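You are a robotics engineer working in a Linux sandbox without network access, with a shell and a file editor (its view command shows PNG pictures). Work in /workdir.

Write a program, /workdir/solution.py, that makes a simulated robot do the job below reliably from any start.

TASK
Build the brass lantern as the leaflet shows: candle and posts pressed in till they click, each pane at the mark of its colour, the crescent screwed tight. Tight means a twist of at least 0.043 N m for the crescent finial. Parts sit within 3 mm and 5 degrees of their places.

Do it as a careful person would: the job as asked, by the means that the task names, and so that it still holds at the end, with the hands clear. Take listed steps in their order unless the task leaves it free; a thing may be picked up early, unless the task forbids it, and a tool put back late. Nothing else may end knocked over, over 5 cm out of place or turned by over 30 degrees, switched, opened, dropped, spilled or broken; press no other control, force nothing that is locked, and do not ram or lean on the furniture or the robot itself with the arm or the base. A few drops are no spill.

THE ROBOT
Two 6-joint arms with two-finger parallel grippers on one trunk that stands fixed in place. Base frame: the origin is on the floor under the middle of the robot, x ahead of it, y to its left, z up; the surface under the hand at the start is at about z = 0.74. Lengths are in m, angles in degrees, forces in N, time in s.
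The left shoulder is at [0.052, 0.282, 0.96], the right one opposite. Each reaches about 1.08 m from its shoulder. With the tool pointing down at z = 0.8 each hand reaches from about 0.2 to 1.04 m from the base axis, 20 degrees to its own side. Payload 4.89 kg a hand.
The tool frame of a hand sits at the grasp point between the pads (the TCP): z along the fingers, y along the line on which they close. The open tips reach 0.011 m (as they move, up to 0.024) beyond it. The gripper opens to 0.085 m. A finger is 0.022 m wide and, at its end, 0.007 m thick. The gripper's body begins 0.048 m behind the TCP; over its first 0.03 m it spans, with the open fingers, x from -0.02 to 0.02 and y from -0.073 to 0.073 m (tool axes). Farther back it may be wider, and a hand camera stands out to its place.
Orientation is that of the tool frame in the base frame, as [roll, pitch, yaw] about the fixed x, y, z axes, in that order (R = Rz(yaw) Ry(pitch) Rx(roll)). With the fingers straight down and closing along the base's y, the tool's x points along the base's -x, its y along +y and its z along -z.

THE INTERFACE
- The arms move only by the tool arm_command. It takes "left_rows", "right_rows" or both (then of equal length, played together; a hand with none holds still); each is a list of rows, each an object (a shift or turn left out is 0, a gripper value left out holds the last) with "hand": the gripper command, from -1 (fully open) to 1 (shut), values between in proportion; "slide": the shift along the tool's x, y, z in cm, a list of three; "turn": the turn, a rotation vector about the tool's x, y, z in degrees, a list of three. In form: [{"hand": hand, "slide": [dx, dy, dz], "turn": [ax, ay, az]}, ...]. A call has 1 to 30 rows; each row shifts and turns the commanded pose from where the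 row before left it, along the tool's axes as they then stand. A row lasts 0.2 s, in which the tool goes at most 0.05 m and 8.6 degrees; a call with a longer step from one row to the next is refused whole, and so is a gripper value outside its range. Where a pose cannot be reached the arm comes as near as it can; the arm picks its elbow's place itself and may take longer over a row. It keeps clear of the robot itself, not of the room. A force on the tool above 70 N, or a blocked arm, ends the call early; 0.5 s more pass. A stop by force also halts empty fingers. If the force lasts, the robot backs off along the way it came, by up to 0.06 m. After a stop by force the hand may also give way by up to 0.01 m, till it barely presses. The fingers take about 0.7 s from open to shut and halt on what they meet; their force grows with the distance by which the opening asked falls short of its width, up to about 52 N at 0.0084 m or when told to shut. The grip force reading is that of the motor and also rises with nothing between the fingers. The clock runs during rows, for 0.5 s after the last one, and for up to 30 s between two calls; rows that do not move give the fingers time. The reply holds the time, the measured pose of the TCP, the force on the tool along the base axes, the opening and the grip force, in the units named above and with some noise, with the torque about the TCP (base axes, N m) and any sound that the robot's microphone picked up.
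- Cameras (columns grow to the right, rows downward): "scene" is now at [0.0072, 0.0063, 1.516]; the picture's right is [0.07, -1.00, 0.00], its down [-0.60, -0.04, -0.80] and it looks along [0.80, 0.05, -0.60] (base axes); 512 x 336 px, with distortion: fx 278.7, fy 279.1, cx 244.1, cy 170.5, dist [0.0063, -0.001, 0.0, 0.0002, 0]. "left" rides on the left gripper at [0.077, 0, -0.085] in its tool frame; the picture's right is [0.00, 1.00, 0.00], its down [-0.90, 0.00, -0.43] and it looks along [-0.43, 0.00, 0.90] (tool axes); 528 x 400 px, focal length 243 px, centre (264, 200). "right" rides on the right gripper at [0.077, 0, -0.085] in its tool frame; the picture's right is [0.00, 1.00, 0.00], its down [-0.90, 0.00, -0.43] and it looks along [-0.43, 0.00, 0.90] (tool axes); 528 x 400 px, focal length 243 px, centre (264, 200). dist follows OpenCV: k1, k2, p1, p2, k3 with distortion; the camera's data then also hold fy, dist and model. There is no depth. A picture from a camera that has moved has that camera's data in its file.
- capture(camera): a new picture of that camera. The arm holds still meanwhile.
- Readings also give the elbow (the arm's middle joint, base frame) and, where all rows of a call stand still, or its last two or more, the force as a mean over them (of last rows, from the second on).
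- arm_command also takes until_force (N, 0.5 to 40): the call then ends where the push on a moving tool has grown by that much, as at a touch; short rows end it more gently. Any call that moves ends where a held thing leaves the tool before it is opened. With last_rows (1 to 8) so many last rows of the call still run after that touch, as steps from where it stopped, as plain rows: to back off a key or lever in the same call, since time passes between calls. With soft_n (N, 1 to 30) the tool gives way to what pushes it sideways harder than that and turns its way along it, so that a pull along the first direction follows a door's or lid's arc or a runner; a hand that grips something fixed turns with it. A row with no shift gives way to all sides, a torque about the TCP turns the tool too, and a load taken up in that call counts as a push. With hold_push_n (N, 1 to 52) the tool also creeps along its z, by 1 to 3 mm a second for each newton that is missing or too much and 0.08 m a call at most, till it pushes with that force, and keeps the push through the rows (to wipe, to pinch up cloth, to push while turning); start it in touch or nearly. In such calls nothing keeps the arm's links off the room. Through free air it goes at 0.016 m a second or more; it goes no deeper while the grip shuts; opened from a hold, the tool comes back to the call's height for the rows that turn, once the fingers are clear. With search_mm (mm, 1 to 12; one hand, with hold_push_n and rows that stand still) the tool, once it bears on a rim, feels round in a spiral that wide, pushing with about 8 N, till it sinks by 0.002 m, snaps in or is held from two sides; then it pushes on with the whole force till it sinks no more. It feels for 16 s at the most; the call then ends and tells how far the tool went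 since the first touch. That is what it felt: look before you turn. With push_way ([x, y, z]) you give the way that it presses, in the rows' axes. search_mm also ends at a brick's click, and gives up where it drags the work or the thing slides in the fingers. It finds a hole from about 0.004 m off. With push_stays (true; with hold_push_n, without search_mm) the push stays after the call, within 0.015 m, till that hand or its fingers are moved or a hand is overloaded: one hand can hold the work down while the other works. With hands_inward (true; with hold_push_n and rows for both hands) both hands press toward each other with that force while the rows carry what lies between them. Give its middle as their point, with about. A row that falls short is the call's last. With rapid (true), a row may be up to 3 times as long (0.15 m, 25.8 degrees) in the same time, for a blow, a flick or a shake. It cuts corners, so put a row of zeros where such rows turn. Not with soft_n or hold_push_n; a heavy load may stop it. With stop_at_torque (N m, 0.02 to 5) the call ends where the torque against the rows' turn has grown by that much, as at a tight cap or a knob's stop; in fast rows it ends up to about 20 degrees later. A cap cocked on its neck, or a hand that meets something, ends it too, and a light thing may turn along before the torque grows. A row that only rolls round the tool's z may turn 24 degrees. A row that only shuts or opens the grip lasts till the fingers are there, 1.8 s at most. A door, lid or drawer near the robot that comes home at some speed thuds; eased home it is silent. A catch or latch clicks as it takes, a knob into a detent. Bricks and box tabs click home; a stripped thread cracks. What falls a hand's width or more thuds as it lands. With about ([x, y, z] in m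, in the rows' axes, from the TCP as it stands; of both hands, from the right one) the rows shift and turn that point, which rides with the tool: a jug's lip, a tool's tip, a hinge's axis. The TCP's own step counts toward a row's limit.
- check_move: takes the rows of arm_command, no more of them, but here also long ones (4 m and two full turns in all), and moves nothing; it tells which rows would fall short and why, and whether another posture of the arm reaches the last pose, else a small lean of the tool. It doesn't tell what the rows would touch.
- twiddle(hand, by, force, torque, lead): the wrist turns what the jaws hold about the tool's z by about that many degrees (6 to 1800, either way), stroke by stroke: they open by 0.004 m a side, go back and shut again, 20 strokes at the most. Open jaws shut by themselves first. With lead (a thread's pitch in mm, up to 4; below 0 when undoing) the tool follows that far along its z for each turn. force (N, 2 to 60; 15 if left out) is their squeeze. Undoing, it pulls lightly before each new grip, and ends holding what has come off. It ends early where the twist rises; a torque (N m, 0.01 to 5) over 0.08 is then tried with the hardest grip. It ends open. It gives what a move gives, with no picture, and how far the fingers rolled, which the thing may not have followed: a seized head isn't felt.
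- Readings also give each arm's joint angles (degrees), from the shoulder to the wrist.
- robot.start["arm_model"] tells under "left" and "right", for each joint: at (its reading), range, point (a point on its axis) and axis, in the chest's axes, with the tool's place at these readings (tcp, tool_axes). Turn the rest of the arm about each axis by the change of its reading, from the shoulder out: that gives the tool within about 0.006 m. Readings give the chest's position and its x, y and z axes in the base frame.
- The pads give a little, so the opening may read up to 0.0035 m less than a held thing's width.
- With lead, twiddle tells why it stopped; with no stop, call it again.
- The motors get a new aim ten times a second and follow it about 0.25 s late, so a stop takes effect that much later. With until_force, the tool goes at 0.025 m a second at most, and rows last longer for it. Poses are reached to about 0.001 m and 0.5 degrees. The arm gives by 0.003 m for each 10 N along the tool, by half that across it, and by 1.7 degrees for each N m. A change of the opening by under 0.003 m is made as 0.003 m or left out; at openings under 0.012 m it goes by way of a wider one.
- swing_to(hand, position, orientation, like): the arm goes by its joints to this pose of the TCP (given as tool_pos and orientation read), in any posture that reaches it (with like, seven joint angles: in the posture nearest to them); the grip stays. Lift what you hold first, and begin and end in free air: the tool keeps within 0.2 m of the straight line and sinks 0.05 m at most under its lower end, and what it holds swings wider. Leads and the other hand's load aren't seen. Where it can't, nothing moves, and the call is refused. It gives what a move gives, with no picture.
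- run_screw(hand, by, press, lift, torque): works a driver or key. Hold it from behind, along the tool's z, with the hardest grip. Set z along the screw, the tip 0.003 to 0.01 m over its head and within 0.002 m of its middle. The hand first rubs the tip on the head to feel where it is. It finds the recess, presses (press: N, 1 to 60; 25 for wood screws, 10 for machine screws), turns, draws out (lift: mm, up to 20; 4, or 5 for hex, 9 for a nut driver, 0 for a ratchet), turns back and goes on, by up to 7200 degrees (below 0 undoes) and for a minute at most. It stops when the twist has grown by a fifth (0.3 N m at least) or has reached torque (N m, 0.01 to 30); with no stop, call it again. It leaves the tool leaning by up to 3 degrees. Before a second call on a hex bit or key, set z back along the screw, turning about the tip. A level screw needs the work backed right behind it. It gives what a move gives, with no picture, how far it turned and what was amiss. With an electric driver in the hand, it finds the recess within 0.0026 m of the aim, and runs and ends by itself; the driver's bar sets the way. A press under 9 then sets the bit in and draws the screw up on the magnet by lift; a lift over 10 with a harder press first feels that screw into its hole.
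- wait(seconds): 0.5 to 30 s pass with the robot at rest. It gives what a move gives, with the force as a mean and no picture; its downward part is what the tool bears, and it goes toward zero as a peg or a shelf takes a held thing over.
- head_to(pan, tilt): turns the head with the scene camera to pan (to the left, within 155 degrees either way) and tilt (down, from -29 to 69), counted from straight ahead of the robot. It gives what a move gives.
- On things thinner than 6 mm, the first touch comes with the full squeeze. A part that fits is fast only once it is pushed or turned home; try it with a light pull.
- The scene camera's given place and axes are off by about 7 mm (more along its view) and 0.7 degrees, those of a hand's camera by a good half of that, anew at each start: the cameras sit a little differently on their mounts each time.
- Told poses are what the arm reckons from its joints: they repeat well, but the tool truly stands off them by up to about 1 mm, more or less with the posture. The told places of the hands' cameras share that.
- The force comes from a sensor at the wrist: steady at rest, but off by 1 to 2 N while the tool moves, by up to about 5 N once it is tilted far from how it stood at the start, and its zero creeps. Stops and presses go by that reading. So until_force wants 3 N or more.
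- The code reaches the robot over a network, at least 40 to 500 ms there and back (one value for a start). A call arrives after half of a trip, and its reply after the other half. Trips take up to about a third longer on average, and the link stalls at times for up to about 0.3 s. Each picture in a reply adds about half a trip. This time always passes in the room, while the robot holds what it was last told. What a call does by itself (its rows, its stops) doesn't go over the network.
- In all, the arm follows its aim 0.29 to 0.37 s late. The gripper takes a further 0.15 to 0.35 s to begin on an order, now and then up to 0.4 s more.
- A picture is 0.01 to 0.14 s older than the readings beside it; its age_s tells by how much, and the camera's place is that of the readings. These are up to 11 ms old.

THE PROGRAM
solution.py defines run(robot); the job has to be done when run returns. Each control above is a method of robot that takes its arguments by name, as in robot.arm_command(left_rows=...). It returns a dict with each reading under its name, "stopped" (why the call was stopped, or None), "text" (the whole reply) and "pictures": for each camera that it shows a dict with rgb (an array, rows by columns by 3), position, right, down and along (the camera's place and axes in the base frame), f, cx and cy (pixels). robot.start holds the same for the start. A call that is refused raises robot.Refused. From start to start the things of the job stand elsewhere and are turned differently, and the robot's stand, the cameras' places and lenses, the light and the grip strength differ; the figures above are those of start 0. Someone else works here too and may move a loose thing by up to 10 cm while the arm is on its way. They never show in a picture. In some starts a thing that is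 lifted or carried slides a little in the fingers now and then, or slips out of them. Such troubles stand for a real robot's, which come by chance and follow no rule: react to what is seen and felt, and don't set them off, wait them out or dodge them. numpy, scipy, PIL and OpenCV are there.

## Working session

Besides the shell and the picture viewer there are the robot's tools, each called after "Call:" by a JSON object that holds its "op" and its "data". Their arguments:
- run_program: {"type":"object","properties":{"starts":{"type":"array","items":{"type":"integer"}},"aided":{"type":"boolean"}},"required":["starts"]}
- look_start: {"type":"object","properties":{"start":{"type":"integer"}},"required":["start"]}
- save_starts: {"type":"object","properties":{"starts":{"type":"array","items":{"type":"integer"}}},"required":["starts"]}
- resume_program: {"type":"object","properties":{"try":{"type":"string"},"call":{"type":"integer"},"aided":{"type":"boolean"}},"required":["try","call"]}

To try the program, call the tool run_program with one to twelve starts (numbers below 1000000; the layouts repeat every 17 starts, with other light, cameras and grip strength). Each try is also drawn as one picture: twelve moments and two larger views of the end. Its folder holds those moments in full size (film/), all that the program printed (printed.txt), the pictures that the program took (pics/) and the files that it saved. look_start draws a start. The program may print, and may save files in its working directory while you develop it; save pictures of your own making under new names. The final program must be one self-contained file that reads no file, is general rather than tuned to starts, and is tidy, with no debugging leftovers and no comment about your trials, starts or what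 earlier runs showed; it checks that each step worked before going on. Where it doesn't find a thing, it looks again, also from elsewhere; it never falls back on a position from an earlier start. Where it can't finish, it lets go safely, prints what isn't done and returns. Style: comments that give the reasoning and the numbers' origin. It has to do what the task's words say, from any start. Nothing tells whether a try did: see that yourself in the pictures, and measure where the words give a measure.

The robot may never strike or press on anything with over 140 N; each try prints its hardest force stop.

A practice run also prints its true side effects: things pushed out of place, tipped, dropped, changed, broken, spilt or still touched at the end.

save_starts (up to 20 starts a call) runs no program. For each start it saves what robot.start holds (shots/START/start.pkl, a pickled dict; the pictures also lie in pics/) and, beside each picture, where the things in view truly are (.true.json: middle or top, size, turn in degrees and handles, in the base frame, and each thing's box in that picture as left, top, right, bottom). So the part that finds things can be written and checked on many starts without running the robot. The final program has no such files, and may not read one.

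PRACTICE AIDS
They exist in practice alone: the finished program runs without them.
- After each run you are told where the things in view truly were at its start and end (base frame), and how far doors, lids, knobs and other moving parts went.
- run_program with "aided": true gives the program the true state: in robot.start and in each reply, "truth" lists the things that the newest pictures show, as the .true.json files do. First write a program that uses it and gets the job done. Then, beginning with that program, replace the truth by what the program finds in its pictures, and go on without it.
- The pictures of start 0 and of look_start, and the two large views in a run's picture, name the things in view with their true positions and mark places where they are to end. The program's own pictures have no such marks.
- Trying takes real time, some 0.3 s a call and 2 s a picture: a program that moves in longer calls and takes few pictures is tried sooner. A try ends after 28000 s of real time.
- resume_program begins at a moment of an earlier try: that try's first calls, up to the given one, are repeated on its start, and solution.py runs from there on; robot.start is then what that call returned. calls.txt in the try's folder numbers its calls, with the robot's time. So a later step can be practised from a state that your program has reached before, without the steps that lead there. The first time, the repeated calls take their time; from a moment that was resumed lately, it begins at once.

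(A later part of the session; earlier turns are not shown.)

```bash
cd /workdir && cat src/b_robot.py src/c_vision.py
```

```text
# ---------------------------------------------------------------------------------------------
# The arms as geometry. Link lengths and joint ranges are those of robot.start["arm_model"].
# ---------------------------------------------------------------------------------------------

UPPER_ARM, FOREARM, WRIST_OFFSET, WRIST_LINK, TOOL_LENGTH = 0.425, 0.392, 0.134, 0.1, 0.2418
# Narrower than the joints' ranges: short of the stretched elbow and of the wrist's singular line.
JOINT_LOW = np.array([-60, -60, 12, -55, 20, -170])
JOINT_HIGH = np.array([70, 105, 150, 200, 160, 170])
FULL_OPENING = 0.085


def shoulder(side):
    """side is 1 for the right arm and -1 for the left."""
    return np.array([0.06, -0.42 * side, 0.96])


def joints_for(side, tool):
    """The joint angles for a tool pose with the elbow up; the elbow comes out stretched if it is too far."""
    along = tool[:3, 2]
    wrist = tool[:3, 3] - TOOL_LENGTH * along - shoulder(side)
    heading = np.arctan2(wrist[1], wrist[0]) - side * np.arcsin(min(1, WRIST_OFFSET / np.hypot(*wrist[:2])))
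    ahead = np.array([np.cos(heading), np.sin(heading), 0])
    across = np.array([-ahead[1], ahead[0], 0])
    link = np.array([-along[2] * across[1], along[2] * across[0], along @ ahead])
    link /= np.linalg.norm(link) + 1e-12
    out, up = (wrist - WRIST_LINK * link) @ ahead, wrist[2] - WRIST_LINK * link[2]
    bend = (out ** 2 + up ** 2 - UPPER_ARM ** 2 - FOREARM ** 2) / (2 * UPPER_ARM * FOREARM)
    elbow = np.arccos(np.clip(bend, -1, 1))
    lift = np.arctan2(out, up) - np.arctan2(FOREARM * np.sin(elbow), UPPER_ARM + FOREARM * np.cos(elbow))
    return np.degrees([side * heading, lift, elbow, lift + elbow + np.arctan2(link[2], link @ ahead),
                       np.arccos(np.clip(side * along @ across, -1, 1)),
                       side * np.arctan2(link @ tool[:3, 1], -link @ tool[:3, 0])])


def within_reach(joints):
    return bool(np.all(joints > JOINT_LOW) and np.all(joints < JOINT_HIGH))


def skeleton(side, joints):
    """The tool's pose and the arm's links, each as (one end, other end, radius)."""
    heading, lift, elbow, pitch, swing, roll = np.radians(joints) * [side, 1, 1, 1, 1, side]
    ahead = np.array([np.cos(heading), np.sin(heading), 0])
    across = np.array([-ahead[1], ahead[0], 0])
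    inward = side * across
    bend = shoulder(side) + UPPER_ARM * (np.sin(lift) * ahead + np.cos(lift) * UP)
    end = bend + FOREARM * (np.sin(lift + elbow) * ahead + np.cos(lift + elbow) * UP)
    slope = pitch - lift - elbow
    link = np.cos(slope) * ahead + np.sin(slope) * UP
    knuckle = end + WRIST_OFFSET * inward
    wrist = knuckle + WRIST_LINK * link
    along = np.cos(swing) * inward + np.sin(swing) * (np.sin(slope) * ahead - np.cos(slope) * UP)
    x = -np.cos(roll) * link - np.sin(roll) * np.cross(along, link)
    tool = pose(wrist + TOOL_LENGTH * along, np.c_[x, np.cross(along, x), along])
    # The radii and the housings that stand out past the joints are judged from pictures of the arm.
    return tool, [(shoulder(side) + 0.138 * inward, bend + 0.138 * inward, 0.06),
                  (bend + 0.16 * inward, bend, 0.062), (bend, end, 0.045),
                  (end - 0.025 * inward, knuckle, 0.045), (knuckle - 0.025 * link, wrist, 0.045),
                  (wrist - 0.025 * along, wrist + 0.11 * along, 0.043)]


def tip_reach(opening):
    """How far the fingertips stand beyond the TCP: they swing forward as the jaws shut (felt on the table)."""
    return np.interp(opening, [0.01, 0.036, 0.06, 0.085], [0.0244, 0.0229, 0.0187, 0.0106])


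def packed(xs, ys, zs, radius):
    """Balls (x, y, z, radius) that fill a box."""
    rows = [np.linspace(min(ends) + radius, max(ends) - radius, int(np.ceil(np.ptp(ends) / radius / 1.2 - 0.66)))
            for ends in (xs, ys, zs)]
    return [(x, y, z, radius) for x in rows[0] for y in rows[1] for z in rows[2]]


@lru_cache(None)
def gripper_balls(opening_mm):
    """The gripper in its tool frame: the task's sizes, completed from pictures of one hand by the other."""
    tip, pad = tip_reach(opening_mm * MM) / MM, opening_mm / 2
    finger = packed((-11, 11), (pad, pad + 7), (tip - 38, tip), 3.5)
    finger += [(x, y, tip, 0) for x in (-11, 11) for y in (pad, pad + 7)]
    finger += packed((-11, 11), (pad + 4, pad + 13), (tip - 38, tip - 6.5), 4.5)
    finger += packed((-19, 19), (pad, pad + 30), (-60, tip - 37), 8)
    finger += packed((-20, 20), (25, 66 + 0.085 * opening_mm), (-100, tip - 55), 12)
    balls = finger + [(x, -y, z, r) for x, y, z, r in finger] + packed((-20, 20), (-38, 38), (-95, -48), 13)
    balls += [(0, 0, -118, 40)] + packed((35, 102), (-22, 22), (-122, -86), 12) + packed((-60, -30), (-20, 20), (-127, -81), 12)
    return np.array(balls) * MM


def hand_balls(tool, opening):
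    balls = gripper_balls(round(opening / MM))
    return np.c_[carry(tool, balls[:, :3]), balls[:, 3]]


def arm_balls(side, joints, opening):
    """The tool's pose and the whole arm as balls."""
    tool, links = skeleton(side, joints)
    balls = [hand_balls(tool, opening)]
    for start, end, radius in links:
        share = np.linspace(0, 1, int(np.linalg.norm(end - start) / 0.035) + 2)[:, None]
        balls.append(np.c_[start + share * (end - start), np.full(len(share), radius)])
    return tool, np.vstack(balls)


def gap_between(one, other, enough):
    """The least gap between two sets of balls, if it is under enough."""
    def near(balls, others):
        low, high = (others[:, :3] - others[:, 3:]).min(0), (others[:, :3] + others[:, 3:]).max(0)
        return balls[np.all((balls[:, :3] + balls[:, 3:] > low - enough) & (balls[:, :3] - balls[:, 3:] < high + enough), 1)]

    one, other = near(one, other), near(other, one)
    return (cdist(one[:, :3], other[:, :3]) - one[:, 3:] - other[:, 3]).min(initial=enough)


# ---------------------------------------------------------------------------------------------
# Seeing: colours, outlines, and fitting the solids to them
# ---------------------------------------------------------------------------------------------

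FOCAL, CENTRE = 243.0, np.array([264.0, 200.0])  # the hand cameras, from the task
MOUNT = shift(0.077, 0, -0.085) @ turn("y", -25.5) @ turn("z", 90)  # camera axes: right, down, along


def ramp(value, none, full):
    return np.clip((value - none) / (full - none), 0, 1)


def hues(rgb):
    """Log ratios red to green and blue to green, which shade hardly changes. The 8 calms dark pixels."""
    logs = np.log(np.float32(rgb) + 8)
    return logs[..., 0] - logs[..., 1], logs[..., 2] - logs[..., 1]


class Eye:
    """What is particular to one hand camera: how it sits on the tool and its colour cast."""

    def __init__(self, rgb):
        self.mount = MOUNT
        u, v = hues(rgb)
        cloth = (u + v < -0.25) & (u < -0.05) & (v < 0) & (rgb[..., 1] > 40)
        self.cloth_hue = (np.median(u[cloth]), np.median(v[cloth])) if cloth.mean() > 0.05 else (-0.22, -0.21)

    def likeness(self, rgb):
        """For each pixel and stuff, 0 to 1. Hues count from the cloth's, which takes the colour cast out:
        grey then lies at (0.22, 0.2), wood near (0.5, -0.2), brass from (0.3, -0.2) to (0.7, -2)."""
        u, v = hues(rgb)
        u, v, light = u - self.cloth_hue[0], v - self.cloth_hue[1], np.float32(rgb.max(-1))
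        warm, lit = u - v, ramp(light, 25, 45)
        cloth = (ramp(abs(warm), 0.3, 0.15) * ramp(u + v, 0.36, 0.24) * ramp(u + v, -0.9, -0.6)
                 * ramp(light, 10, 22) * ramp(light, 215, 190))
        red = ramp(u + 0.4 * v, 0.5, 0.75) * lit
        green = ramp(u + v, -0.35, -0.6) * ramp(u, 0.15, -0.05) * lit
        blue = ramp(v, 0.3, 0.48) * lit
        yellow = ramp(warm, 0.25, 0.55) * ramp(u, -0.05, 0.15) * (1 - 0.8 * red)
        woody = ramp(u + 0.4 * v, 0.26, 0.36) * ramp(v, -1.2, -0.8)
        brass = np.maximum(yellow * (1 - 0.7 * woody), 0.8 * ramp(light, 220, 245) * (1 - woody))  # it may glare white
        white = ramp(u, 0.1, 0.18) * ramp(warm, 0.8, 0.55) * ramp(light, 45, 80) * (1 - blue)
        return np.stack([cloth, brass, yellow * woody, white, red, green, blue, np.max([red, green, blue], 0)]).astype(np.float32)


def sample(image, pixels):
    """The image at fractional pixels (an array ... x 2 with two leading axes); 0 outside."""
    return cv2.remap(image, np.ascontiguousarray(pixels, np.float32), None, cv2.INTER_LINEAR)


def viewpoint(point, heading, tilt, distance):
    """The tool pose whose camera looks at a point; the tool is tilted from straight down toward the heading."""
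    return (shift(*point) @ turn("z", heading) @ turn("y", -tilt) @ DOWN
            @ shift(*-carry(MOUNT, [0, 0, distance])))


class Sight:
    """What a camera would see from a tool pose, given the robot's bulk."""

    SIZE = np.array([528, 400])

    def __init__(self, eye, tool, balls):
        self.eye, self.tool, self.balls = eye, tool, balls
        self.robot_depth = self._robot_depth()

    @property
    def camera(self):
        return self.tool @ self.eye.mount

    def _robot_depth(self):
        depth = np.full(self.SIZE[::-1], np.inf, np.float32)
        centres = carry(inverse(self.camera), self.balls[:, :3])
        for k in np.argsort(-centres[:, 2]):
            centre, radius = centres[k], self.balls[k, 3] + 1.5 * MM
            if centre[2] > 1.3 * radius:
                scale = FOCAL / centre[2]
                stretch = np.linalg.norm(centre) / centre[2]
                cv2.ellipse(depth, (tuple(centre[:2] * scale + CENTRE), (2 * radius * scale * stretch, 2 * radius * scale),
                                    np.degrees(np.arctan2(centre[1], centre[0]))), float(centre[2] - radius), -1)
        return depth

    def project(self, points, camera=None):
        """Pixels and depths of points in the base frame."""
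        local = carry(inverse(self.camera if camera is None else camera), points)
        return local[..., :2] / np.maximum(local[..., 2:], 1e-3) * FOCAL + CENTRE, local[..., 2]

    def shows(self, pixels, depth, border=4):
        """Whether points lie in the picture and in front of the robot."""
        index = np.clip(pixels, 0, self.SIZE - 1).astype(int)
        inside = np.all((pixels > border) & (pixels < self.SIZE - 1 - border), -1) & (depth > 0.05)
        return inside & (self.robot_depth[index[..., 1], index[..., 0]] > depth)

    def uncovered(self, things):
        """A mask of the pixels that none of the things takes up."""
        mask = np.ones(self.SIZE[::-1], np.uint8)
        for thing in things:
            for corners in thing.shape.pieces:
                pixels, depth = self.project(carry(thing.frame, corners))
                if depth.min() > 0.03:
                    cv2.fillConvexPoly(mask, cv2.convexHull(pixels.round().astype(np.int32)), 0)
        return mask

    def cast(self, things, pixels, camera=None):
        """Depth, stuff and index of the first of the things at each pixel."""
        camera = self.camera if camera is None else camera
        rays = np.c_[(pixels - CENTRE) / FOCAL, np.ones(len(pixels))]
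        depth, stuff, owner = np.full(len(rays), np.inf), np.full(len(rays), CLOTH), np.full(len(rays), -1)
        for index, thing in enumerate(things):
            local = inverse(thing.frame) @ camera
            hit, hit_stuff = thing.shape.cast(local[:3, 3], rays @ local[:3, :3].T)
            first = hit < depth
            depth[first], stuff[first], owner[first] = hit[first], hit_stuff[first], index
        return depth, stuff, owner


class View(Sight):
    """A sight with its picture."""

    def __init__(self, eye, tool, balls, rgb):
        super().__init__(eye, tool, balls)
        self.rgb = cv2.GaussianBlur(np.uint8(rgb), (0, 0), 0.6)

    def likeness_at(self, points, things=()):
        """The likeness to each stuff (columns) at those points that the robot and the things don't hide."""
        pixels, depth = self.project(points)
        seen = self.shows(pixels, depth) & (self.cast(things, pixels)[0] > depth - 6 * MM) & (depth < 0.55)
        index = pixels[seen].round().astype(int)
        return self.eye.likeness(self.rgb[index[:, 1], index[:, 0]]).T

    def belies(self, thing):
        """Whether bare cloth shows where the thing should be."""
        like = self.likeness_at(carry(thing.frame, thing.shape.core))
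        return len(like) > 0.5 * len(thing.shape.core) and like[:, CLOTH].mean() > 0.45


class Outline:
    """Points on a thing's edges at which this view should show a change of stuff."""

    def __init__(self, view, camera, thing, things):
        shape, local = thing.shape, inverse(thing.frame) @ camera
        start, end, one, other = shape.edges.transpose(1, 0, 2)
        facing = [((local[:3, 3] - start) * normal).sum(1) > 0 for normal in (one, other)]
        rim = facing[0] != facing[1]
        start, end, outward, stuff = start[rim], end[rim], (one + other)[rim], shape.stuffs[shape.edge_piece[rim]]

        def project(points):
            return view.project(points, local)

        # One point to every 3 pixels; the golden ratio spreads the remainders over short edges.
        lengths = np.minimum(np.linalg.norm(project(end)[0] - project(start)[0], axis=1), 300)
        counts = (lengths / 3 + np.arange(len(lengths)) * 0.618 % 1).astype(int)
        edge = np.repeat(np.arange(len(counts)), counts)
        share = (np.arange(len(edge)) - (np.cumsum(counts) - counts)[edge] + 0.5) / counts[edge]
        points = start[edge] + share[:, None] * (end - start)[edge]
        pixels, depth = project(points)
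        run = project(points + 0.01 * (end - start)[edge])[0] - pixels
        normals = run[:, ::-1] * [1, -1] / (np.linalg.norm(run, axis=1, keepdims=True) + 1e-12)
        normals *= np.sign(((project(points + 1e-4 * outward[edge])[0] - pixels) * normals).sum(1))[:, None]
        keep = view.shows(pixels + 2 * normals, depth) & view.shows(pixels - 2 * normals, depth)
        points, pixels, depth, normals, stuff = points[keep], pixels[keep], depth[keep], normals[keep], stuff[edge][keep]
        probes = np.vstack([pixels + offset * normals for offset in (-1.2, 0.3, 1.8)])
        hit, hit_stuff, owner = (a.reshape(3, -1) for a in view.cast(things, probes, camera))
        keep = ((owner[0] == things.index(thing)) & (hit_stuff[0] == stuff) & (hit[1] > depth - 3 * MM)
                & (hit_stuff[1] != stuff) & (hit_stuff[2] != stuff) & (hit[2] > depth - 12 * MM))
        self.thing, self.points, self.pixels, self.normals = thing, points[keep], pixels[keep], normals[keep]
        self.inside, self.outside = stuff[keep], hit_stuff[2][keep]

    def slopes(self, camera, pivot):
        """Where the points show now, and how they move along their normals with a step of the pivot or the camera."""
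        world = carry(self.thing.frame, self.points)
        local = carry(inverse(camera), world)
        slope = FOCAL / local[:, 2:] * np.c_[self.normals, -(self.normals * local[:, :2]).sum(1) / local[:, 2]]
        own = slope @ camera[:3, :3].T @ pivot[:3, :3]
        return (local[:, :2] / local[:, 2:] * FOCAL + CENTRE, np.c_[own, np.cross(carry(inverse(pivot), world), own)],
                -np.c_[slope, np.cross(local, slope)])

    def scan(self, view, span):
        """Along each point's normal: offsets (pixels), the colour change there, and how well it suits the edge."""
        offsets = np.arange(-span - 1.5, span + 1.6, 0.5)
        pixels = self.pixels[:, None] + offsets[:, None] * self.normals[:, None]
        rgb, rows = sample(view.rgb, pixels), np.arange(len(pixels))
        like, light = view.eye.likeness(rgb), rgb.mean(-1)
        tone = rgb - 0.8 * light[..., None]  # shiny brass is full of light and dark bands, so mostly the colour counts
        inside, outside = like[self.inside, rows], like[self.outside, rows]
        outside = np.maximum(outside, 0.6 * (1 - inside))  # the room, the robot or a shadow may lie behind
        change = np.linalg.norm(tone[:, 5:-1] - tone[:, 1:-5], axis=-1)
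        contrast = np.tanh(change / (0.3 * light[:, 3:-3] + 10))
        return offsets[3:-3], change, contrast * (0.15 + 0.85 * inside[:, :-6]) * (0.15 + 0.85 * outside[:, 6:])


def best_slide(scans, normals, span):
    """The shift in the picture that lays the most points on suitable edges."""
    offsets, suit = scans[0][0], np.vstack([scan[2] for scan in scans])
    steps = np.arange(-int(span), int(span) + 1)
    slides = np.array([(a, b) for a in steps for b in steps if np.hypot(a, b) <= span])
    index = ((slides @ normals.T - offsets[0]) * 2).round().astype(int).clip(0, len(offsets) - 1)
    score = suit[np.arange(len(normals)), index].sum(1)
    return slides[np.argmax(score * (1 - 0.2 * (slides ** 2).sum(1) / span ** 2))]


def pick_edges(scan, expected, width):
    """The best edge near the expected offset for each point, to a fraction of a pixel, and its weight."""
    offsets, change, suit = scan
    best = (suit * np.exp(-0.5 * ((offsets - expected[:, None]) / width) ** 2)).argmax(1)
    near = change * (abs(offsets - offsets[best][:, None]) < 1.6)
    peak = np.maximum(near - 0.6 * near.max(1, keepdims=True), 0) + 1e-9 * (near > 0)
    return peak @ offsets / (peak.sum(1) + 1e-12), ramp(suit[np.arange(len(best)), best], 0.12, 0.5)


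class Guess:
    """Things that move as one, and by how much they may be off: mm along and degrees about the axes of a pivot."""

    def __init__(self, things, spread, pivot=None):
        self.things, self.frames = things, [thing.frame for thing in things]
        self.pivot = shift(*things[0].middle) if pivot is None else pivot
        self.spread = np.r_[np.array(spread[:3]) * MM, np.radians(spread[3:])] + 1e-6
        self.points = 0  # after a fit: how many outline points should show,
        self.support = 0.0  # and which share of them lies on an edge

    def place(self, step):
        move = nudged(self.pivot, step) @ inverse(self.pivot)
        for thing, frame in zip(self.things, self.frames):
            thing.frame = move @ frame

    def undo(self):
        self.place(np.zeros(6))


def fit(guesses, views, things, span=8, mount_spread=(0, 0), view_spread=None):
    """Moves the guesses until their outlines lie on the pictures' edges (robust least squares).

    span is how far off they may appear, in pixels. With mount_spread (mm, degrees) the cameras' seats are
    fitted too. view_spread gives for each view by how many mm its told pose may be off."""
    def spread(mm, degrees):
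        return np.repeat([mm * MM, np.radians(degrees)], 3) + 1e-6

    eyes = list(dict.fromkeys(view.eye for view in views))
    mounts = [eye.mount for eye in eyes]
    view_spread = [0.5] * len(views) if view_spread is None else view_spread
    spreads = np.array([guess.spread for guess in guesses] + [spread(*mount_spread)] * len(eyes)
                       + [spread(mm, 0.1 * mm) for mm in view_spread])
    steps = np.zeros_like(spreads)

    def camera(v):
        e = eyes.index(views[v].eye)
        return nudged(views[v].tool @ nudged(mounts[e], steps[len(guesses) + e]), steps[v - len(views)])

    for stage, width in enumerate((3, 2, 1.3, 1)):
        reach = span if stage == 0 else span / 2 if stage == 1 else 0
        matches = []
        for g, guess in enumerate(guesses):
            for v, view in enumerate(views):
                outlines = [Outline(view, camera(v), thing, things) for thing in guess.things]
                outlines = [outline for outline in outlines if len(outline.points)]
                if not outlines:
                    continue
                scans = [outline.scan(view, np.ceil(reach + 2 * width)) for outline in outlines]
                normals = np.vstack([outline.normals for outline in outlines])
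                slide = best_slide(scans, normals, reach) if reach and len(normals) > 15 else np.zeros(2)
                for outline, scan in zip(outlines, scans):
                    offset, weight = pick_edges(scan, outline.normals @ slide, width)
                    matches.append((g, v, outline, outline.pixels + offset[:, None] * outline.normals, weight))
        for softness in (4 * width, width, 0.6 * width, 0.6 * width):
            hessian = np.diag(spreads.ravel() ** -2.0)
            gradient = steps.ravel() * spreads.ravel() ** -2.0
            tally = np.zeros((len(guesses), 2))
            for g, v, outline, found, weight in matches:
                pixels, by_thing, by_camera = outline.slopes(camera(v), nudged(guesses[g].pivot, steps[g]))
                miss = ((pixels - found) * outline.normals).sum(1)
                jacobian = np.c_[by_thing, by_camera, by_camera]
                blocks = [g, len(guesses) + eyes.index(views[v].eye), len(steps) - len(views) + v]
                columns = (6 * np.array(blocks)[:, None] + np.arange(6)).ravel()
                trust = weight / (1 + (miss / softness) ** 2)  # one point counts as good to about a pixel
                hessian[np.ix_(columns, columns)] += jacobian.T @ (jacobian * trust[:, None])
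                gradient[columns] += jacobian.T @ (miss * trust)
                tally[g] += len(miss), weight @ ramp(abs(miss), 1.8, 0.8)
            steps -= np.linalg.solve(hessian, gradient).reshape(-1, 6)
            for guess, step in zip(guesses, steps):
                guess.place(step)
    for guess, (points, agreeing) in zip(guesses, tally):
        guess.points, guess.support = int(points), agreeing / max(points, 1)
    if mount_spread[0]:
        for e, eye in enumerate(eyes):
            eye.mount = nudged(mounts[e], steps[len(guesses) + e])


def evidence(sight, thing, things):
    """What a picture from here would tell of a thing's pose: its share of a fit's normal equations."""
    slopes = Outline(sight, sight.camera, thing, things).slopes(sight.camera, thing.frame)[1]
    return slopes.T @ slopes


def vagueness(known, thing):
    """By how many mm a thing's foot stays in doubt, given the sum of the evidence."""
    variance = np.diag(np.linalg.inv(known + np.diag(np.repeat([3 * MM, np.radians(4)], 3) ** -2.0)))
    rim = 0 if thing.period == ROUND else thing.shape.corners[:, 0].max()
    return np.sqrt(variance @ np.array([1, 1, 0.5, 0.03, 0.03, rim]) ** 2) / MM


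class TableMap:
    """The views laid over the table at chosen heights. A surface looks alike in all views at its own height,
    and a place is empty if any view sees the cloth through it."""

    CELL, LAYER, PAD = 3 * MM, 8 * MM, 50
    XS, YS = np.arange(0.45, 1.3, CELL), np.arange(-0.7, 0.7, CELL)  # all that the arms can reach

    def __init__(self, views, known):
        self.views, self.known, self.layers = views, known, {}
        self.free = [view.uncovered(known) for view in views]

    def layer(self, level):
        """Each stuff's mean likeness over the views, 0 to 255; for the cloth the greatest."""
        if level not in self.layers:
            points = np.stack(np.broadcast_arrays(self.XS[:, None], self.YS, TABLE + level * self.LAYER), -1)
            total, count = np.zeros((len(STUFFS), *points.shape[:2]), np.float32), 0
            for view, free in zip(self.views, self.free):
                pixels, depth = view.project(points)
                shown = view.shows(pixels, depth) & (depth < 0.65) & (sample(free, pixels) > 0)
                like = view.eye.likeness(sample(view.rgb, pixels)[shown])
                total[CLOTH, shown] = np.maximum(total[CLOTH, shown], like[CLOTH])
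                total[1:, shown] += like[1:]
                count = count + shown
            total[1:] /= np.maximum(count, min(2, len(self.views)))
            self.layers[level] = np.pad(np.uint8(255 * total), ((0, 0), (self.PAD,) * 2, (self.PAD,) * 2))
        return self.layers[level]

    def bare(self):
        """The cells where cloth was seen."""
        return self.layer(0)[CLOTH, self.PAD:-self.PAD, self.PAD:-self.PAD] > 127

    def distance_to_edge(self):
        """For each cell, how far it lies inside the table's edge."""
        cloth = cv2.morphologyEx(self.bare().astype(np.uint8), cv2.MORPH_OPEN, np.ones((9, 9)))
        top = cv2.fillConvexPoly(np.zeros_like(cloth), cv2.convexHull(cv2.findNonZero(cloth)), 1)
        return cv2.distanceTransform(np.pad(top, 1), cv2.DIST_L2, 5)[1:-1, 1:-1] * self.CELL

    def backdrop(self, things):
        """Points on a fence round all at the back that is neither cloth nor a part: the leaflet and the wall.
        The leaflet is an A3 card that leans back by 15 degrees or more."""
        other = ~self.bare() & (self.distance_to(things) > 0.03) & (self.XS[:, None] > 0.95)
        other = cv2.morphologyEx(other.astype(np.uint8), cv2.MORPH_OPEN, np.ones((15, 15)))
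        i, j = np.nonzero(other > cv2.erode(other, np.ones((3, 3))))
        return np.vstack([np.c_[self.XS[i] + 0.27 * up, self.YS[j], np.full(len(i), TABLE + up)]
                          for up in np.arange(0, 0.3, 0.01)])

    @classmethod
    def distance_to(cls, things):
        """For each cell, how far it lies from the nearest of the things, seen from above."""
        free = np.ones((len(cls.XS), len(cls.YS)), np.uint8)
        for thing in things:
            cells = ((carry(thing.frame, thing.shape.skin)[:, :2] - [cls.XS[0], cls.YS[0]]) / cls.CELL).round().astype(int)
            free[cells[:, 0].clip(0, len(cls.XS) - 1), cells[:, 1].clip(0, len(cls.YS) - 1)] = 0
        return cv2.distanceTransform(free, cv2.DIST_L2, 5) * cls.CELL

    def search(self, layout, period):
        """The best few (score, pose on the table) for a layout, a list of (shape, pose over the table).
        period is the turn after which it looks the same."""
        probes, yaws = self._probes(layout), np.arange(0, period, 6 if layout[0][0].radius > 0.04 else 12)
        scores = np.ones((len(yaws), len(self.XS), len(self.YS)), np.float32)
        scores[:, self.distance_to(self.known) < 6 * MM] = 0
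        for yaw, score in zip(yaws, scores):
            for stuff, points in probes.items():
                cells = (carry(turn("z", yaw), points) / [self.CELL, self.CELL, self.LAYER]).round().astype(int)
                total = np.zeros(score.shape, np.uint16)
                for i, j, level in cells:
                    total += self.layer(level)[stuff, i + self.PAD:, j + self.PAD:][:len(self.XS), :len(self.YS)]
                score *= (np.float32(total) / 255 / len(cells)) ** (2 if stuff == CLOTH else 1 / (len(probes) - 1))
        peaks = []
        for _ in range(6):
            k, i, j = np.unravel_index(scores.argmax(), scores.shape)
            peaks.append((scores[k, i, j], on_table(self.XS[i], self.YS[j], yaws[k])))
            # The map tells a turn badly, so other turns at the same place stay in the running.
            alike = abs((yaws - yaws[k] + period / 2) % period - period / 2) < 17
            scores[alike, max(i - 8, 0):i + 9, max(j - 8, 0):j + 9] = 0
        return [(score, spot) for score, spot in peaks if score > max(0.1, 0.6 * peaks[0][0])]

    @staticmethod
    def _probes(layout):
        """For each stuff, some points of it that show from above; for the cloth, a margin round the layout."""
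        pick = np.random.default_rng(0)
        skin = np.vstack([carry(frame, shape.skin) for shape, frame in layout])
        points, stuffs = [], []
        for yaw in range(0, 360, 60):
            origin = carry(turn("z", yaw), [0.25, 0, 0.4])
            rays = pick.choice(skin, 300) - origin
            hits = [shape.cast(carry(inverse(frame), origin), rays @ frame[:3, :3]) for shape, frame in layout]
            depth, stuff = np.array(hits).transpose(1, 0, 2)
            first = (depth.argmin(0), np.arange(len(rays)))
            met = np.isfinite(depth[first])
            points.append(origin + rays[met] * depth[first][met, None])
            stuffs.append(stuff[first][met].astype(int))
        points, stuffs = np.vstack(points), np.concatenate(stuffs)
        probes = {stuff: pick.choice(points[stuffs == stuff], 50) for stuff in set(stuffs) if (stuffs == stuff).mean() > 0.02}
        around = pick.uniform(skin.min(0) - 0.015, skin.max(0) + 0.015, (4000, 3)) * [1, 1, 0]
        distance = cKDTree(skin[:, :2]).query(around[:, :2])[0]
        return {**probes, CLOTH: around[(distance > 7 * MM) & (distance < 15 * MM)][:50]}
```

```bash
cd /workdir && cat src/d_cell.py src/e_finder.py
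```

```text
# ---------------------------------------------------------------------------------------------
# Moving: what to keep clear of, a way round it, and the calls to the robot
# ---------------------------------------------------------------------------------------------

ROOMY = 0.04  # a gap that leaves nothing to wish for
TIGHT = 0.008  # the least gap on a journey: the arm follows late and cuts corners a little
ROW_SLIDE, ROW_TURN = 0.045, 8.0  # just under the most that a row may take
ABOVE_ALL = TABLE + 0.135  # no loose part stands higher than a post in its rack
GIVE_ALONG, GIVE_ACROSS = 0.3 * MM, 0.15 * MM  # how far the arm gives for each N, from the task
NOTHING = np.zeros((0, 3))
STILL = [{}] * 3  # rows after which the force is told as a mean


def jaw_row(opening):
    return {"hand": 1 - 2 * opening / FULL_OPENING}


class NoWay(Trouble):
    """No clear way was found, and nothing has moved."""


class Arm:
    def __init__(self, name, side, start):
        self.name, self.side, self.eye = name, side, Eye(start["pictures"][name]["rgb"])
        self.home = shift(0.55, -0.34 * side, 1.02) @ DOWN  # out of the other's way and above all things
        self.retreat = shift(0.46, -0.42 * side, 1.1) @ DOWN  # still farther out of it
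        self.other = None
        self.load = self.in_hand = None  # the thing that it holds, and its pose in the tool frame
        self.read(start)

    def read(self, reply):
        axes = Rotation.from_euler("xyz", reply[self.name + "_orientation"], degrees=True).as_matrix()
        self.tool, self.opening = pose(reply[self.name + "_tool_pos"], axes), reply[self.name + "_width"]
        self.force, self.torque = np.array(reply[self.name + "_ft_force"]), np.array(reply[self.name + "_ft_torque"])
        self.joints = joints_for(self.side, self.tool)
        self.roll = self.side * self.joints[5]  # the wrist's turn, counted about the tool's z
        if self.load:
            self.load.frame = self.tool @ self.in_hand

    def hold(self, thing):
        self.load, self.in_hand, thing.on = thing, inverse(self.tool) @ thing.frame, None

    def reaches(self, tool):
        return within_reach(joints_for(self.side, tool))

    def balls(self, tool=None, opening=None):
        return arm_balls(self.side, self.joints if tool is None else joints_for(self.side, tool), opening or self.opening)[1]

    def cargo(self):
        """Points on the load, in the tool frame."""
        return carry(self.in_hand, self.load.shape.coarse_skin) if self.load else NOTHING

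    def effort(self, tool):
        """Roughly how far it is to a pose, in m; a turn of the wrist takes as long as 0.3 m for each radian."""
        turns = np.radians(joints_for(self.side, tool) - self.joints)[3:]
        return np.hypot(np.linalg.norm(tool[:3, 3] - self.tool[:3, 3]), 0.3 * np.linalg.norm(turns))


def padded(balls):
    """The bigger a ball, the less exactly it follows the arm."""
    return np.c_[balls[:, :3], balls[:, 3] + 0.2 * np.maximum(balls[:, 3] - 4.5 * MM, 0)]


class Space:
    """What one arm has to keep clear of: table, room, things, and the other arm if its balls are given."""

    def __init__(self, cell, arm, spared=(), beside=None):
        things = [thing for thing in cell.things if thing is not arm.load and thing not in spared]
        self.tree = cKDTree(np.vstack([cell.backdrop] + [carry(thing.frame, thing.shape.skin) for thing in things]))
        self.arm, self.floor, self.beside = arm, cell.floor, None if beside is None else padded(beside)
        now = padded(arm.balls())
        self.width = max(cell.half_width, (abs(now[:, 1]) + now[:, 3]).max())

    def gap(self, joints, opening, cargo=NOTHING):
        """The least gap round the arm and its cargo, up to ROOMY."""
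        tool, balls = arm_balls(self.arm.side, joints, opening)
        balls = np.vstack([padded(balls), np.c_[carry(tool, cargo), np.full(len(cargo), MM)]])
        centres, radii = balls[:, :3], balls[:, 3]
        gaps = [ROOMY, (centres[:, 2] - radii)[centres[:, 0] > 0.25].min(initial=9) - self.floor,
                self.width + TIGHT - (abs(centres[:, 1]) + radii).max()]
        for some in (radii < 0.02, radii >= 0.02):
            distance = self.tree.query(centres[some], distance_upper_bound=ROOMY + radii[some].max())[0]
            gaps.append((distance - radii[some]).min())
        if self.beside is not None:
            gaps.append(gap_between(balls, self.beside, ROOMY))
        return min(gaps)

    def gap_at(self, tools, opening, cargo=NOTHING):
        """The least gap over some tool poses; far below zero if one is out of reach."""
        postures = [joints_for(self.arm.side, tool) for tool in tools]
        return min(self.gap(joints, opening, cargo) for joints in postures) if all(map(within_reach, postures)) else -1


def line(start, end, pace, turn_pace=ROW_TURN):
    """Poses along the straight line after start, no farther apart than the paces."""
    distance, angle = apart(start, end)
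    count, step = int(max(distance / pace, angle / turn_pace)) + 1, step_between(start, end)
    return [nudged(start, step * (k + 1) / count) for k in range(count)]


def waypoints(arm, goal, scatter):
    """Joint angles by way of which a journey may go: above, behind and beside its ends, and some at random."""
    tools, dice = [arm.home], np.random.default_rng(0)
    for end in (arm.tool, goal):
        inward = (shoulder(arm.side) - end[:3, 3]) * [1, 1, 0]
        inward /= np.linalg.norm(inward)
        for rise in (0.04, 0.11, 0.2):
            raised = (shift(*(rise * UP + pull * inward)) @ end for pull in np.arange(0, 0.2, 0.02))
            tools.append(next(filter(arm.reaches, raised), end))
        tools += [end @ shift(z=-0.08), shift(*(0.03 * UP + 0.13 * inward)) @ end, pose(arm.home[:3, 3], end[:3, :3])]
        tools += [nudged(shift(z=0.08) @ end, dice.normal(0, [0.08] * 3 + [0.3] * 3)) for _ in range(scatter)]
    return [joints_for(arm.side, tool) for tool in tools if arm.reaches(tool)]


def route(space, goal, scatter):
    """Tool poses along a short and roomy way to the goal, or None. The legs are straight in the joints' angles,
    so they stay within reach; they are tested only as the search (A*) comes to need them."""
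    arm, opening, cargo = space.arm, space.arm.opening, space.arm.cargo()
    nodes = [arm.joints, joints_for(arm.side, goal)]
    ends = [(tool, space.gap(joints, opening, cargo)) for tool, joints in zip((arm.tool, goal), nodes)]
    if not arm.reaches(goal) or ends[1][1] < 0:
        return None
    nodes += [joints for joints in waypoints(arm, goal, scatter) if space.gap(joints, opening, cargo) > TIGHT]

    def between(a, b, share):
        return nodes[a] + share * (nodes[b] - nodes[a])

    @lru_cache(None)
    def length(a, b):
        tools = [skeleton(arm.side, between(a, b, share))[0] for share in np.linspace(0, 1, 4)]
        return 1e-6 + sum(np.hypot(far, 0.3 * np.radians(angle)) for far, angle in map(apart, tools, tools[1:]))

    def walk(a, b):
        """A leg's cost and poses. The steps are no longer than the gap, so nothing is missed and tight spots are slow."""
        share, cost, tools, gap = 0, length(a, b), [], space.gap(nodes[a], opening, cargo)
        while share < 1:
            step = max(gap, 5 * MM)
            share = min(share + step / length(a, b), 1)
            tools.append(skeleton(arm.side, between(a, b, share))[0])
            gap = space.gap(between(a, b, share), opening, cargo)
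            if gap < min(TIGHT, *(at_end - 1.5 * MM + 0.1 * apart(end, tools[-1])[0] for end, at_end in ends)):
                return None
            cost += 5 * step * (1 - gap / ROOMY) ** 2
        return cost, tools

    queue, ways = [(0, 0, 0, 0, [])], {}
    while queue:
        _, cost, a, b, tools = heapq.heappop(queue)
        if b in ways:
            continue
        if tools is None:
            leg = walk(a, b)
            if leg:
                heapq.heappush(queue, (cost + leg[0] + length(b, 1), cost + leg[0], a, b, leg[1]))
            continue
        ways[b] = ways[a] + ways[a][-1:] + tools if b else []  # with a pause at each corner
        if b == 1:
            return ways[b]
        for c in set(range(len(nodes))) - set(ways):
            heapq.heappush(queue, (cost + 0.05 + length(b, c) + length(c, 1), cost + 0.05, b, c, None))
    return None


class Cell:
    """The robot and what is known of the things round it."""

    def __init__(self, robot):
        self.robot = robot
        self.arms = left, right = Arm("left", -1, robot.start), Arm("right", 1, robot.start)
        left.other, right.other = right, left
        self.things, self.heard = [], []
        self.setbacks, self.dice = 0, np.random.default_rng(0)  # how often the present step has failed
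        # Until the table has been seen: stay above all parts and short of the leaflet and the side wall.
        self.floor, self.half_width = ABOVE_ALL, 0.59
        self.backdrop = np.array([(1.07 + 0.27 * up, y, TABLE + up)
                                  for y, up in product(np.arange(-0.5, 0.5, 0.01), np.arange(0, 0.3, 0.01))])

    def whim(self):
        """Added to the cost of each choice, so that a step that has failed is not repeated in just the same way."""
        return 0.15 * self.setbacks * self.dice.random()

    def group(self, thing):
        """A thing with all that stands in it."""
        return [thing] + [other for other in self.things if other.on is thing]

    def holder(self, thing):
        return next((arm for arm in self.arms if arm.load is thing), None)

    def view(self, arm, reply):
        return View(arm.eye, arm.tool, np.vstack([arm.balls(), arm.other.balls()]), reply["pictures"][arm.name]["rgb"])

    def look(self, arm):
        """A new picture. Any thing on the table that it belies is marked for a search."""
        view = self.view(arm, self.robot.capture(camera=arm.name))
        for thing in self.things:
            if not thing.on and not self.holder(thing) and view.belies(thing):
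                thing.doubted = True
        return view

    def command(self, arm, rows, **options):
        """Plays rows, and tells whether one of the stops in the options ended them."""
        for first in range(0, len(rows), 30):
            reply = self.robot.arm_command(**{arm.name + "_rows": rows[first:first + 30]}, **options)
            self.heard.append(reply.get("heard") or "")
            for either in self.arms:
                either.read(reply)
            if reply["stopped"]:
                break
        for either in self.arms:
            if either.load and either.opening < 2 * MM:
                thing, either.load = either.load, None
                thing.frame, thing.doubted = on_table(*thing.middle[:2], 0) @ thing.kind.rests[0], True
                raise Trouble(f"the {thing.name} slipped out of the {either.name} hand")
        if reply["stopped"] and not options:
            for thing in self.things:
                thing.doubted |= not thing.on and not self.holder(thing)
            raise Trouble(f"the {arm.name} arm was stopped: {reply['stopped']}")
        return bool(reply["stopped"])

    def follow(self, arm, tools, settle=False, **options):
        """Moves through tool poses, reckoned from the measured pose so that errors don't add up."""
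        rows, last = [], arm.tool
        for tool in tools:
            for ahead in line(last, tool, ROW_SLIDE):
                step, last = step_between(last, ahead), ahead
                rows.append({"slide": (100 * step[:3]).tolist(), "turn": np.degrees(step[3:]).tolist()})
        return self.command(arm, rows + (STILL if settle else []), **options)

    def glide(self, arm, goal, pace=0.012, **options):
        return self.follow(arm, line(arm.tool, goal, pace, ROW_TURN * pace / ROW_SLIDE * 2), **options)

    def trim(self, arm, goal, point):
        """Brings a point of the tool frame within 0.3 mm of its goal; friction leaves a move short by up to 1 mm."""
        for _ in range(3):
            if np.linalg.norm(carry(arm.tool, point) - carry(goal, point)) > 0.3 * MM:
                self.glide(arm, goal)

    def jaws(self, arm, opening):
        self.command(arm, [jaw_row(opening)])

    def go(self, arm, goal, scatter=0):
        way = route(Space(self, arm, beside=arm.other.balls()), goal, scatter)
        if way:
            self.follow(arm, way)
            if apart(arm.tool, goal)[0] > 0.01:
                raise Trouble(f"the {arm.name} arm fell short of its goal")
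        return bool(way)

    def park(self, arm):
        return apart(arm.tool, arm.home)[0] < 0.01 or self.go(arm, arm.home) or self.go(arm, arm.home, 20)

    def travel(self, arm, goal, opening=None):
        """Goes round all things to a pose, with the other arm moved aside if need be, and sets the empty jaws."""
        if opening and opening < arm.opening - 3 * MM:
            self.jaws(arm, opening)
        if not self.go(arm, goal):
            if not arm.other.load:
                self.park(arm.other)
            if not (self.go(arm, goal) or self.go(arm, goal, 20)
                    or not arm.other.load and self.go(arm.other, arm.other.retreat) and self.go(arm, goal, 20)):
                raise NoWay(f"there is no clear way for the {arm.name} arm")
        if opening and opening > arm.opening + 3 * MM:
            self.jaws(arm, opening)


# ---------------------------------------------------------------------------------------------
# Finding the things
# ---------------------------------------------------------------------------------------------

# (x, y, heading, tilt, distance) of views that show the right half of the table from several sides.
TOUR = [(0.68, -0.2, 20, -10, 0.42), (0.85, -0.25, -50, 5, 0.42), (0.98, -0.3, 0, 10, 0.38),
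        (0.82, -0.25, 10, 0, 0.42), (0.85, -0.15, 55, 15, 0.4), (0.82, -0.1, 100, 0, 0.42)]
SECOND_TOUR = [(0.62, -0.05, 80, -15, 0.42), (0.65, -0.38, 0, -15, 0.42), (0.9, -0.45, -20, 5, 0.38),
               (1.0, -0.3, 35, 15, 0.36), (1.0, -0.05, 20, 15, 0.34), (0.85, -0.1, -30, -5, 0.36)]
# Shares of an outline that lie on edges: a solid in its place has 0.6 to 0.9, a misplaced one mostly under 0.3.
SURE, SUPPORTED = 0.56, 0.45


class Finder:
    def __init__(self, cell):
        self.cell = cell
        self.base = Thing("base")
        post_rack, pane_rack = Thing("post rack"), Thing("pane rack")
        self.posts = [Thing("post", hole, post_rack) for hole in POST_HOLES]
        self.panes = [Thing("pane", groove, pane_rack) for groove in PANE_GROOVES]
        self.loose = {name: Thing(name) for name in ("crown", "dome", "candle", "finial")}
        cell.things = [self.base, post_rack, pane_rack, *self.loose.values(), *self.posts, *self.panes]
        for thing in cell.things:
            thing.doubted = not thing.on
        self.marks = self.to_edge = None

    def views_from(self, arm, stations):
        """Pictures from those stations (point, heading, tilt, distance) to which there is a way."""
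        views, space = [], Space(self.cell, arm)
        for point, heading, tilt, distance in stations:
            tool = viewpoint(point, heading * arm.side, tilt, distance)
            if not arm.load and space.gap_at([tool], FULL_OPENING) > TIGHT:
                with suppress(NoWay):
                    self.cell.travel(arm, tool, FULL_OPENING)
                    views.append(self.cell.look(arm))
        return views

    def tour(self, stations):
        views = []
        for arm in self.cell.arms:
            if not arm.other.load:
                self.cell.park(arm.other)
            views += self.views_from(arm, [((x, y * arm.side, TABLE), *rest) for x, y, *rest in stations])
        return views

    def known(self):
        return [thing for thing in self.cell.things if not thing.doubted and not (thing.on and thing.on.doubted)]

    def doubted(self):
        return [thing for thing in self.cell.things if thing.doubted]

    def settle(self, thing, views, spread, span=6):
        """Fits a thing, with all that stands in it, to the nearest views, and tells how well it suits them."""
        views = sorted(views, key=lambda view: -view.shows(*view.project(thing.middle[None])).sum()
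                       + np.linalg.norm(view.camera[:3, 3] - thing.middle))[:7]
        group = self.cell.group(thing)
        guess = Guess(group, spread)
        fit([guess], views, list(dict.fromkeys(self.known() + group)), span, view_spread=[1] * len(views))
        return guess.support * (guess.points > 40)

    def search(self, thing, views, table_map, enough):
        """Looks for a thing in its berths and all over the table, in each way that it can rest. Unless the best
        find has enough support the thing stays doubted, but is left there for a closer look."""
        group, trials = self.cell.group(thing), [(0, 0, thing.frame, None)]
        local = [inverse(thing.frame) @ member.frame for member in group]

        def put(frame):
            for member, within in zip(group, local):
                member.frame = frame @ within

        for rest in thing.kind.rests:
            layout = [(member.shape, rest @ within) for member, within in zip(group, local)]
            for score, spot in table_map.search(layout, thing.period if lean_of(rest) < 1 else 360):
                put(spot @ rest)
                support = self.settle(thing, views, (6, 6, 0, 0, 0, 8))
                trials.append((score * support ** 2, support, thing.frame, None))
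        for holder, berth in thing.berths:
            put(holder.frame @ berth)
            support = self.settle(thing, views, (1.5, 1.5, 1.5, 2, 2, 2))
            trials.append((0.5 * support ** 2 * (support > SUPPORTED), support, thing.frame, holder))
        _, support, frame, thing.on = max(trials, key=lambda trial: trial[0])
        thing.doubted = support < enough
        put(frame)

    def close_looks(self):
        """Pictures from several sides of the places where the doubted things are thought to be."""
        views = []
        for thing in self.doubted():
            point = (*thing.middle[:2], TABLE)
            stations = [(point, heading, tilt, 0.33) for heading, tilt in ((-35, 0), (15, 15), (75, 0), (40, 25))]
            for arm in sorted(self.cell.arms, key=lambda arm: arm.side * point[1]):
                seen = self.views_from(arm, stations)
                views += seen
                if len(seen) > 2:
                    break
        return views

    def survey(self):
        """Finds all things, and reads the colours of the marks and panes."""
        cell = self.cell
        views = [cell.view(arm, cell.robot.start) for arm in cell.arms]
        for stations in (TOUR, None, SECOND_TOUR, None):
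            views += self.tour(stations) if stations else self.close_looks()
            # Big things first: they show how the cameras sit, which sharpens the map for the small ones.
            for names in (("base",), ("post rack", "pane rack", "crown", "dome"), ("candle", "finial")):
                table_map = TableMap(views, self.known())
                for thing in self.doubted():
                    if thing.name in names:
                        self.search(thing, views, table_map, SURE if stations else SUPPORTED)
                guesses = [Guess(cell.group(thing), (4, 4, 0, 0, 0, 3)) for thing in self.known() if not thing.on]
                if guesses:
                    fit(guesses, views, self.known(), 6, mount_spread=(3, 0.4))
            if not self.doubted() and self.read_colours(views):
                self.to_edge = table_map.distance_to_edge()
                cell.floor, cell.backdrop = TABLE, table_map.backdrop(cell.things)
                # The table reaches well beyond the parts, and the side wall stands beyond the table.
                cell.half_width = max(cell.half_width, 0.22 - min(thing.middle[1] for thing in cell.things))
                return
        missing = ", ".join(thing.name for thing in self.doubted())
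        raise Trouble(f"not found: {missing}" if missing else "the panes' colours don't match the marks")

    def read_colours(self, views):
        def colour(frame, ys, zs):
            points = carry(frame, [(0, y * MM, z * MM) for y, z in product(ys, zs)])
            like = np.vstack([view.likeness_at(points, self.cell.things) for view in views])
            return RED + int(like[:, RED:BLUE + 1].sum(0).argmax())

        marks = [colour(self.base.frame @ turn("z", 30 + 60 * side) @ shift(60.3 * MM), range(-12, 13, 4), [28])
                 for side in range(6)]
        colours = [colour(pane.frame @ turn("z", 90), (-10, 0, 10), range(35, 90, 10)) for pane in self.panes]
        if sorted(marks) != sorted(colours):
            return False
        self.marks, self.base.shape, self.base.period = marks, base_shape(tuple(marks)), 360
        for pane, stuff in zip(self.panes, colours):
            pane.colour, pane.shape = stuff, pane_shape(stuff)
        return True

    def calibrate(self):
        """Measures how each camera sits on its hand. Near and far views from several sides tell a shift from a turn."""
        for arm in self.cell.arms:
            stations = [(-50, -12, 0.2), (0, -5, 0.33), (30, 20, 0.2), (110, -12, 0.2), (70, 0, 0.28)]
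            views = self.views_from(arm, [(self.base.middle, *station) for station in stations])
            if len(views) > 2 and not self.base.doubted:
                fit([Guess([self.base], (4, 4, 0, 0, 0, 3))], views, self.known(), 8, (3, 0.4), [0.3] * len(views))

    def clear_doubts(self):
        """Looks for what may have moved or fallen: round where it was, and then all over the table."""
        cell = self.cell
        if not self.doubted():
            return
        for arm in cell.arms:
            if padded(arm.balls())[:, 2].min() < ABOVE_ALL + 0.03 and not arm.load:
                cell.park(arm)
        cell.floor, views = ABOVE_ALL, []
        try:
            for stations in (None, None, TOUR, None, SECOND_TOUR, None):
                enough = SUPPORTED if views and not stations else SURE
                views += self.tour(stations) if stations else self.close_looks()
                for thing in self.doubted() if views else ():
                    thing.doubted = self.settle(thing, views, (3, 3, 0, 0, 0, 3)) < SURE
                for thing in self.doubted() if views else ():
                    self.search(thing, views, TableMap(views, self.known()), enough)
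                if not self.doubted():
                    return
        finally:
            cell.floor = TABLE
        raise Trouble("not found: " + ", ".join(thing.name for thing in self.doubted()))

    def clear_spots(self, thing, wanted, movable=(), planned=(), pitch=7):
        """Places on the table for a thing, best first: near the wanted one, and a hand's width from the edge and
        the other things, more from tall ones. The movable things count for less, planned ones as if they were there."""
        xs, ys = np.meshgrid(TableMap.XS, TableMap.YS, indexing="ij")
        cost = 0.25 * np.hypot(xs - wanted[0], ys - wanted[1]) + 1.5 * np.maximum(0.21 - self.to_edge, 0)
        cost[self.to_edge < 0.11] = np.inf
        if thing is self.base:  # an arm can work on the lantern's top up to 0.84 m away, if the other can make room
            cost += 4 * np.maximum(np.hypot(xs - shoulder(1)[0], abs(ys) - shoulder(1)[1]) - 0.84, 0) + 2 * np.maximum(abs(ys) - 0.13, 0)
        for other in [*self.cell.things, *planned]:
            if not other.on and not self.cell.holder(other) and other is not thing:
                group = self.cell.group(other)
                distance = TableMap.distance_to(group)
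                tall = any(member.middle[2] > TABLE + 0.03 for member in group)
                crowding = 2 * np.maximum(0.14 - distance, 0) + tall * np.maximum(0.19 - distance, 0)
                crowding[distance < thing.shape.radius + 0.012] = np.inf
                cost += np.minimum(crowding, 0.11) if other in movable else crowding
        xs, ys, cost = (layer[::pitch, ::pitch].ravel() for layer in (xs, ys, cost))
        return [(xs[k], ys[k]) for k in np.argsort(cost) if np.isfinite(cost[k])]
```

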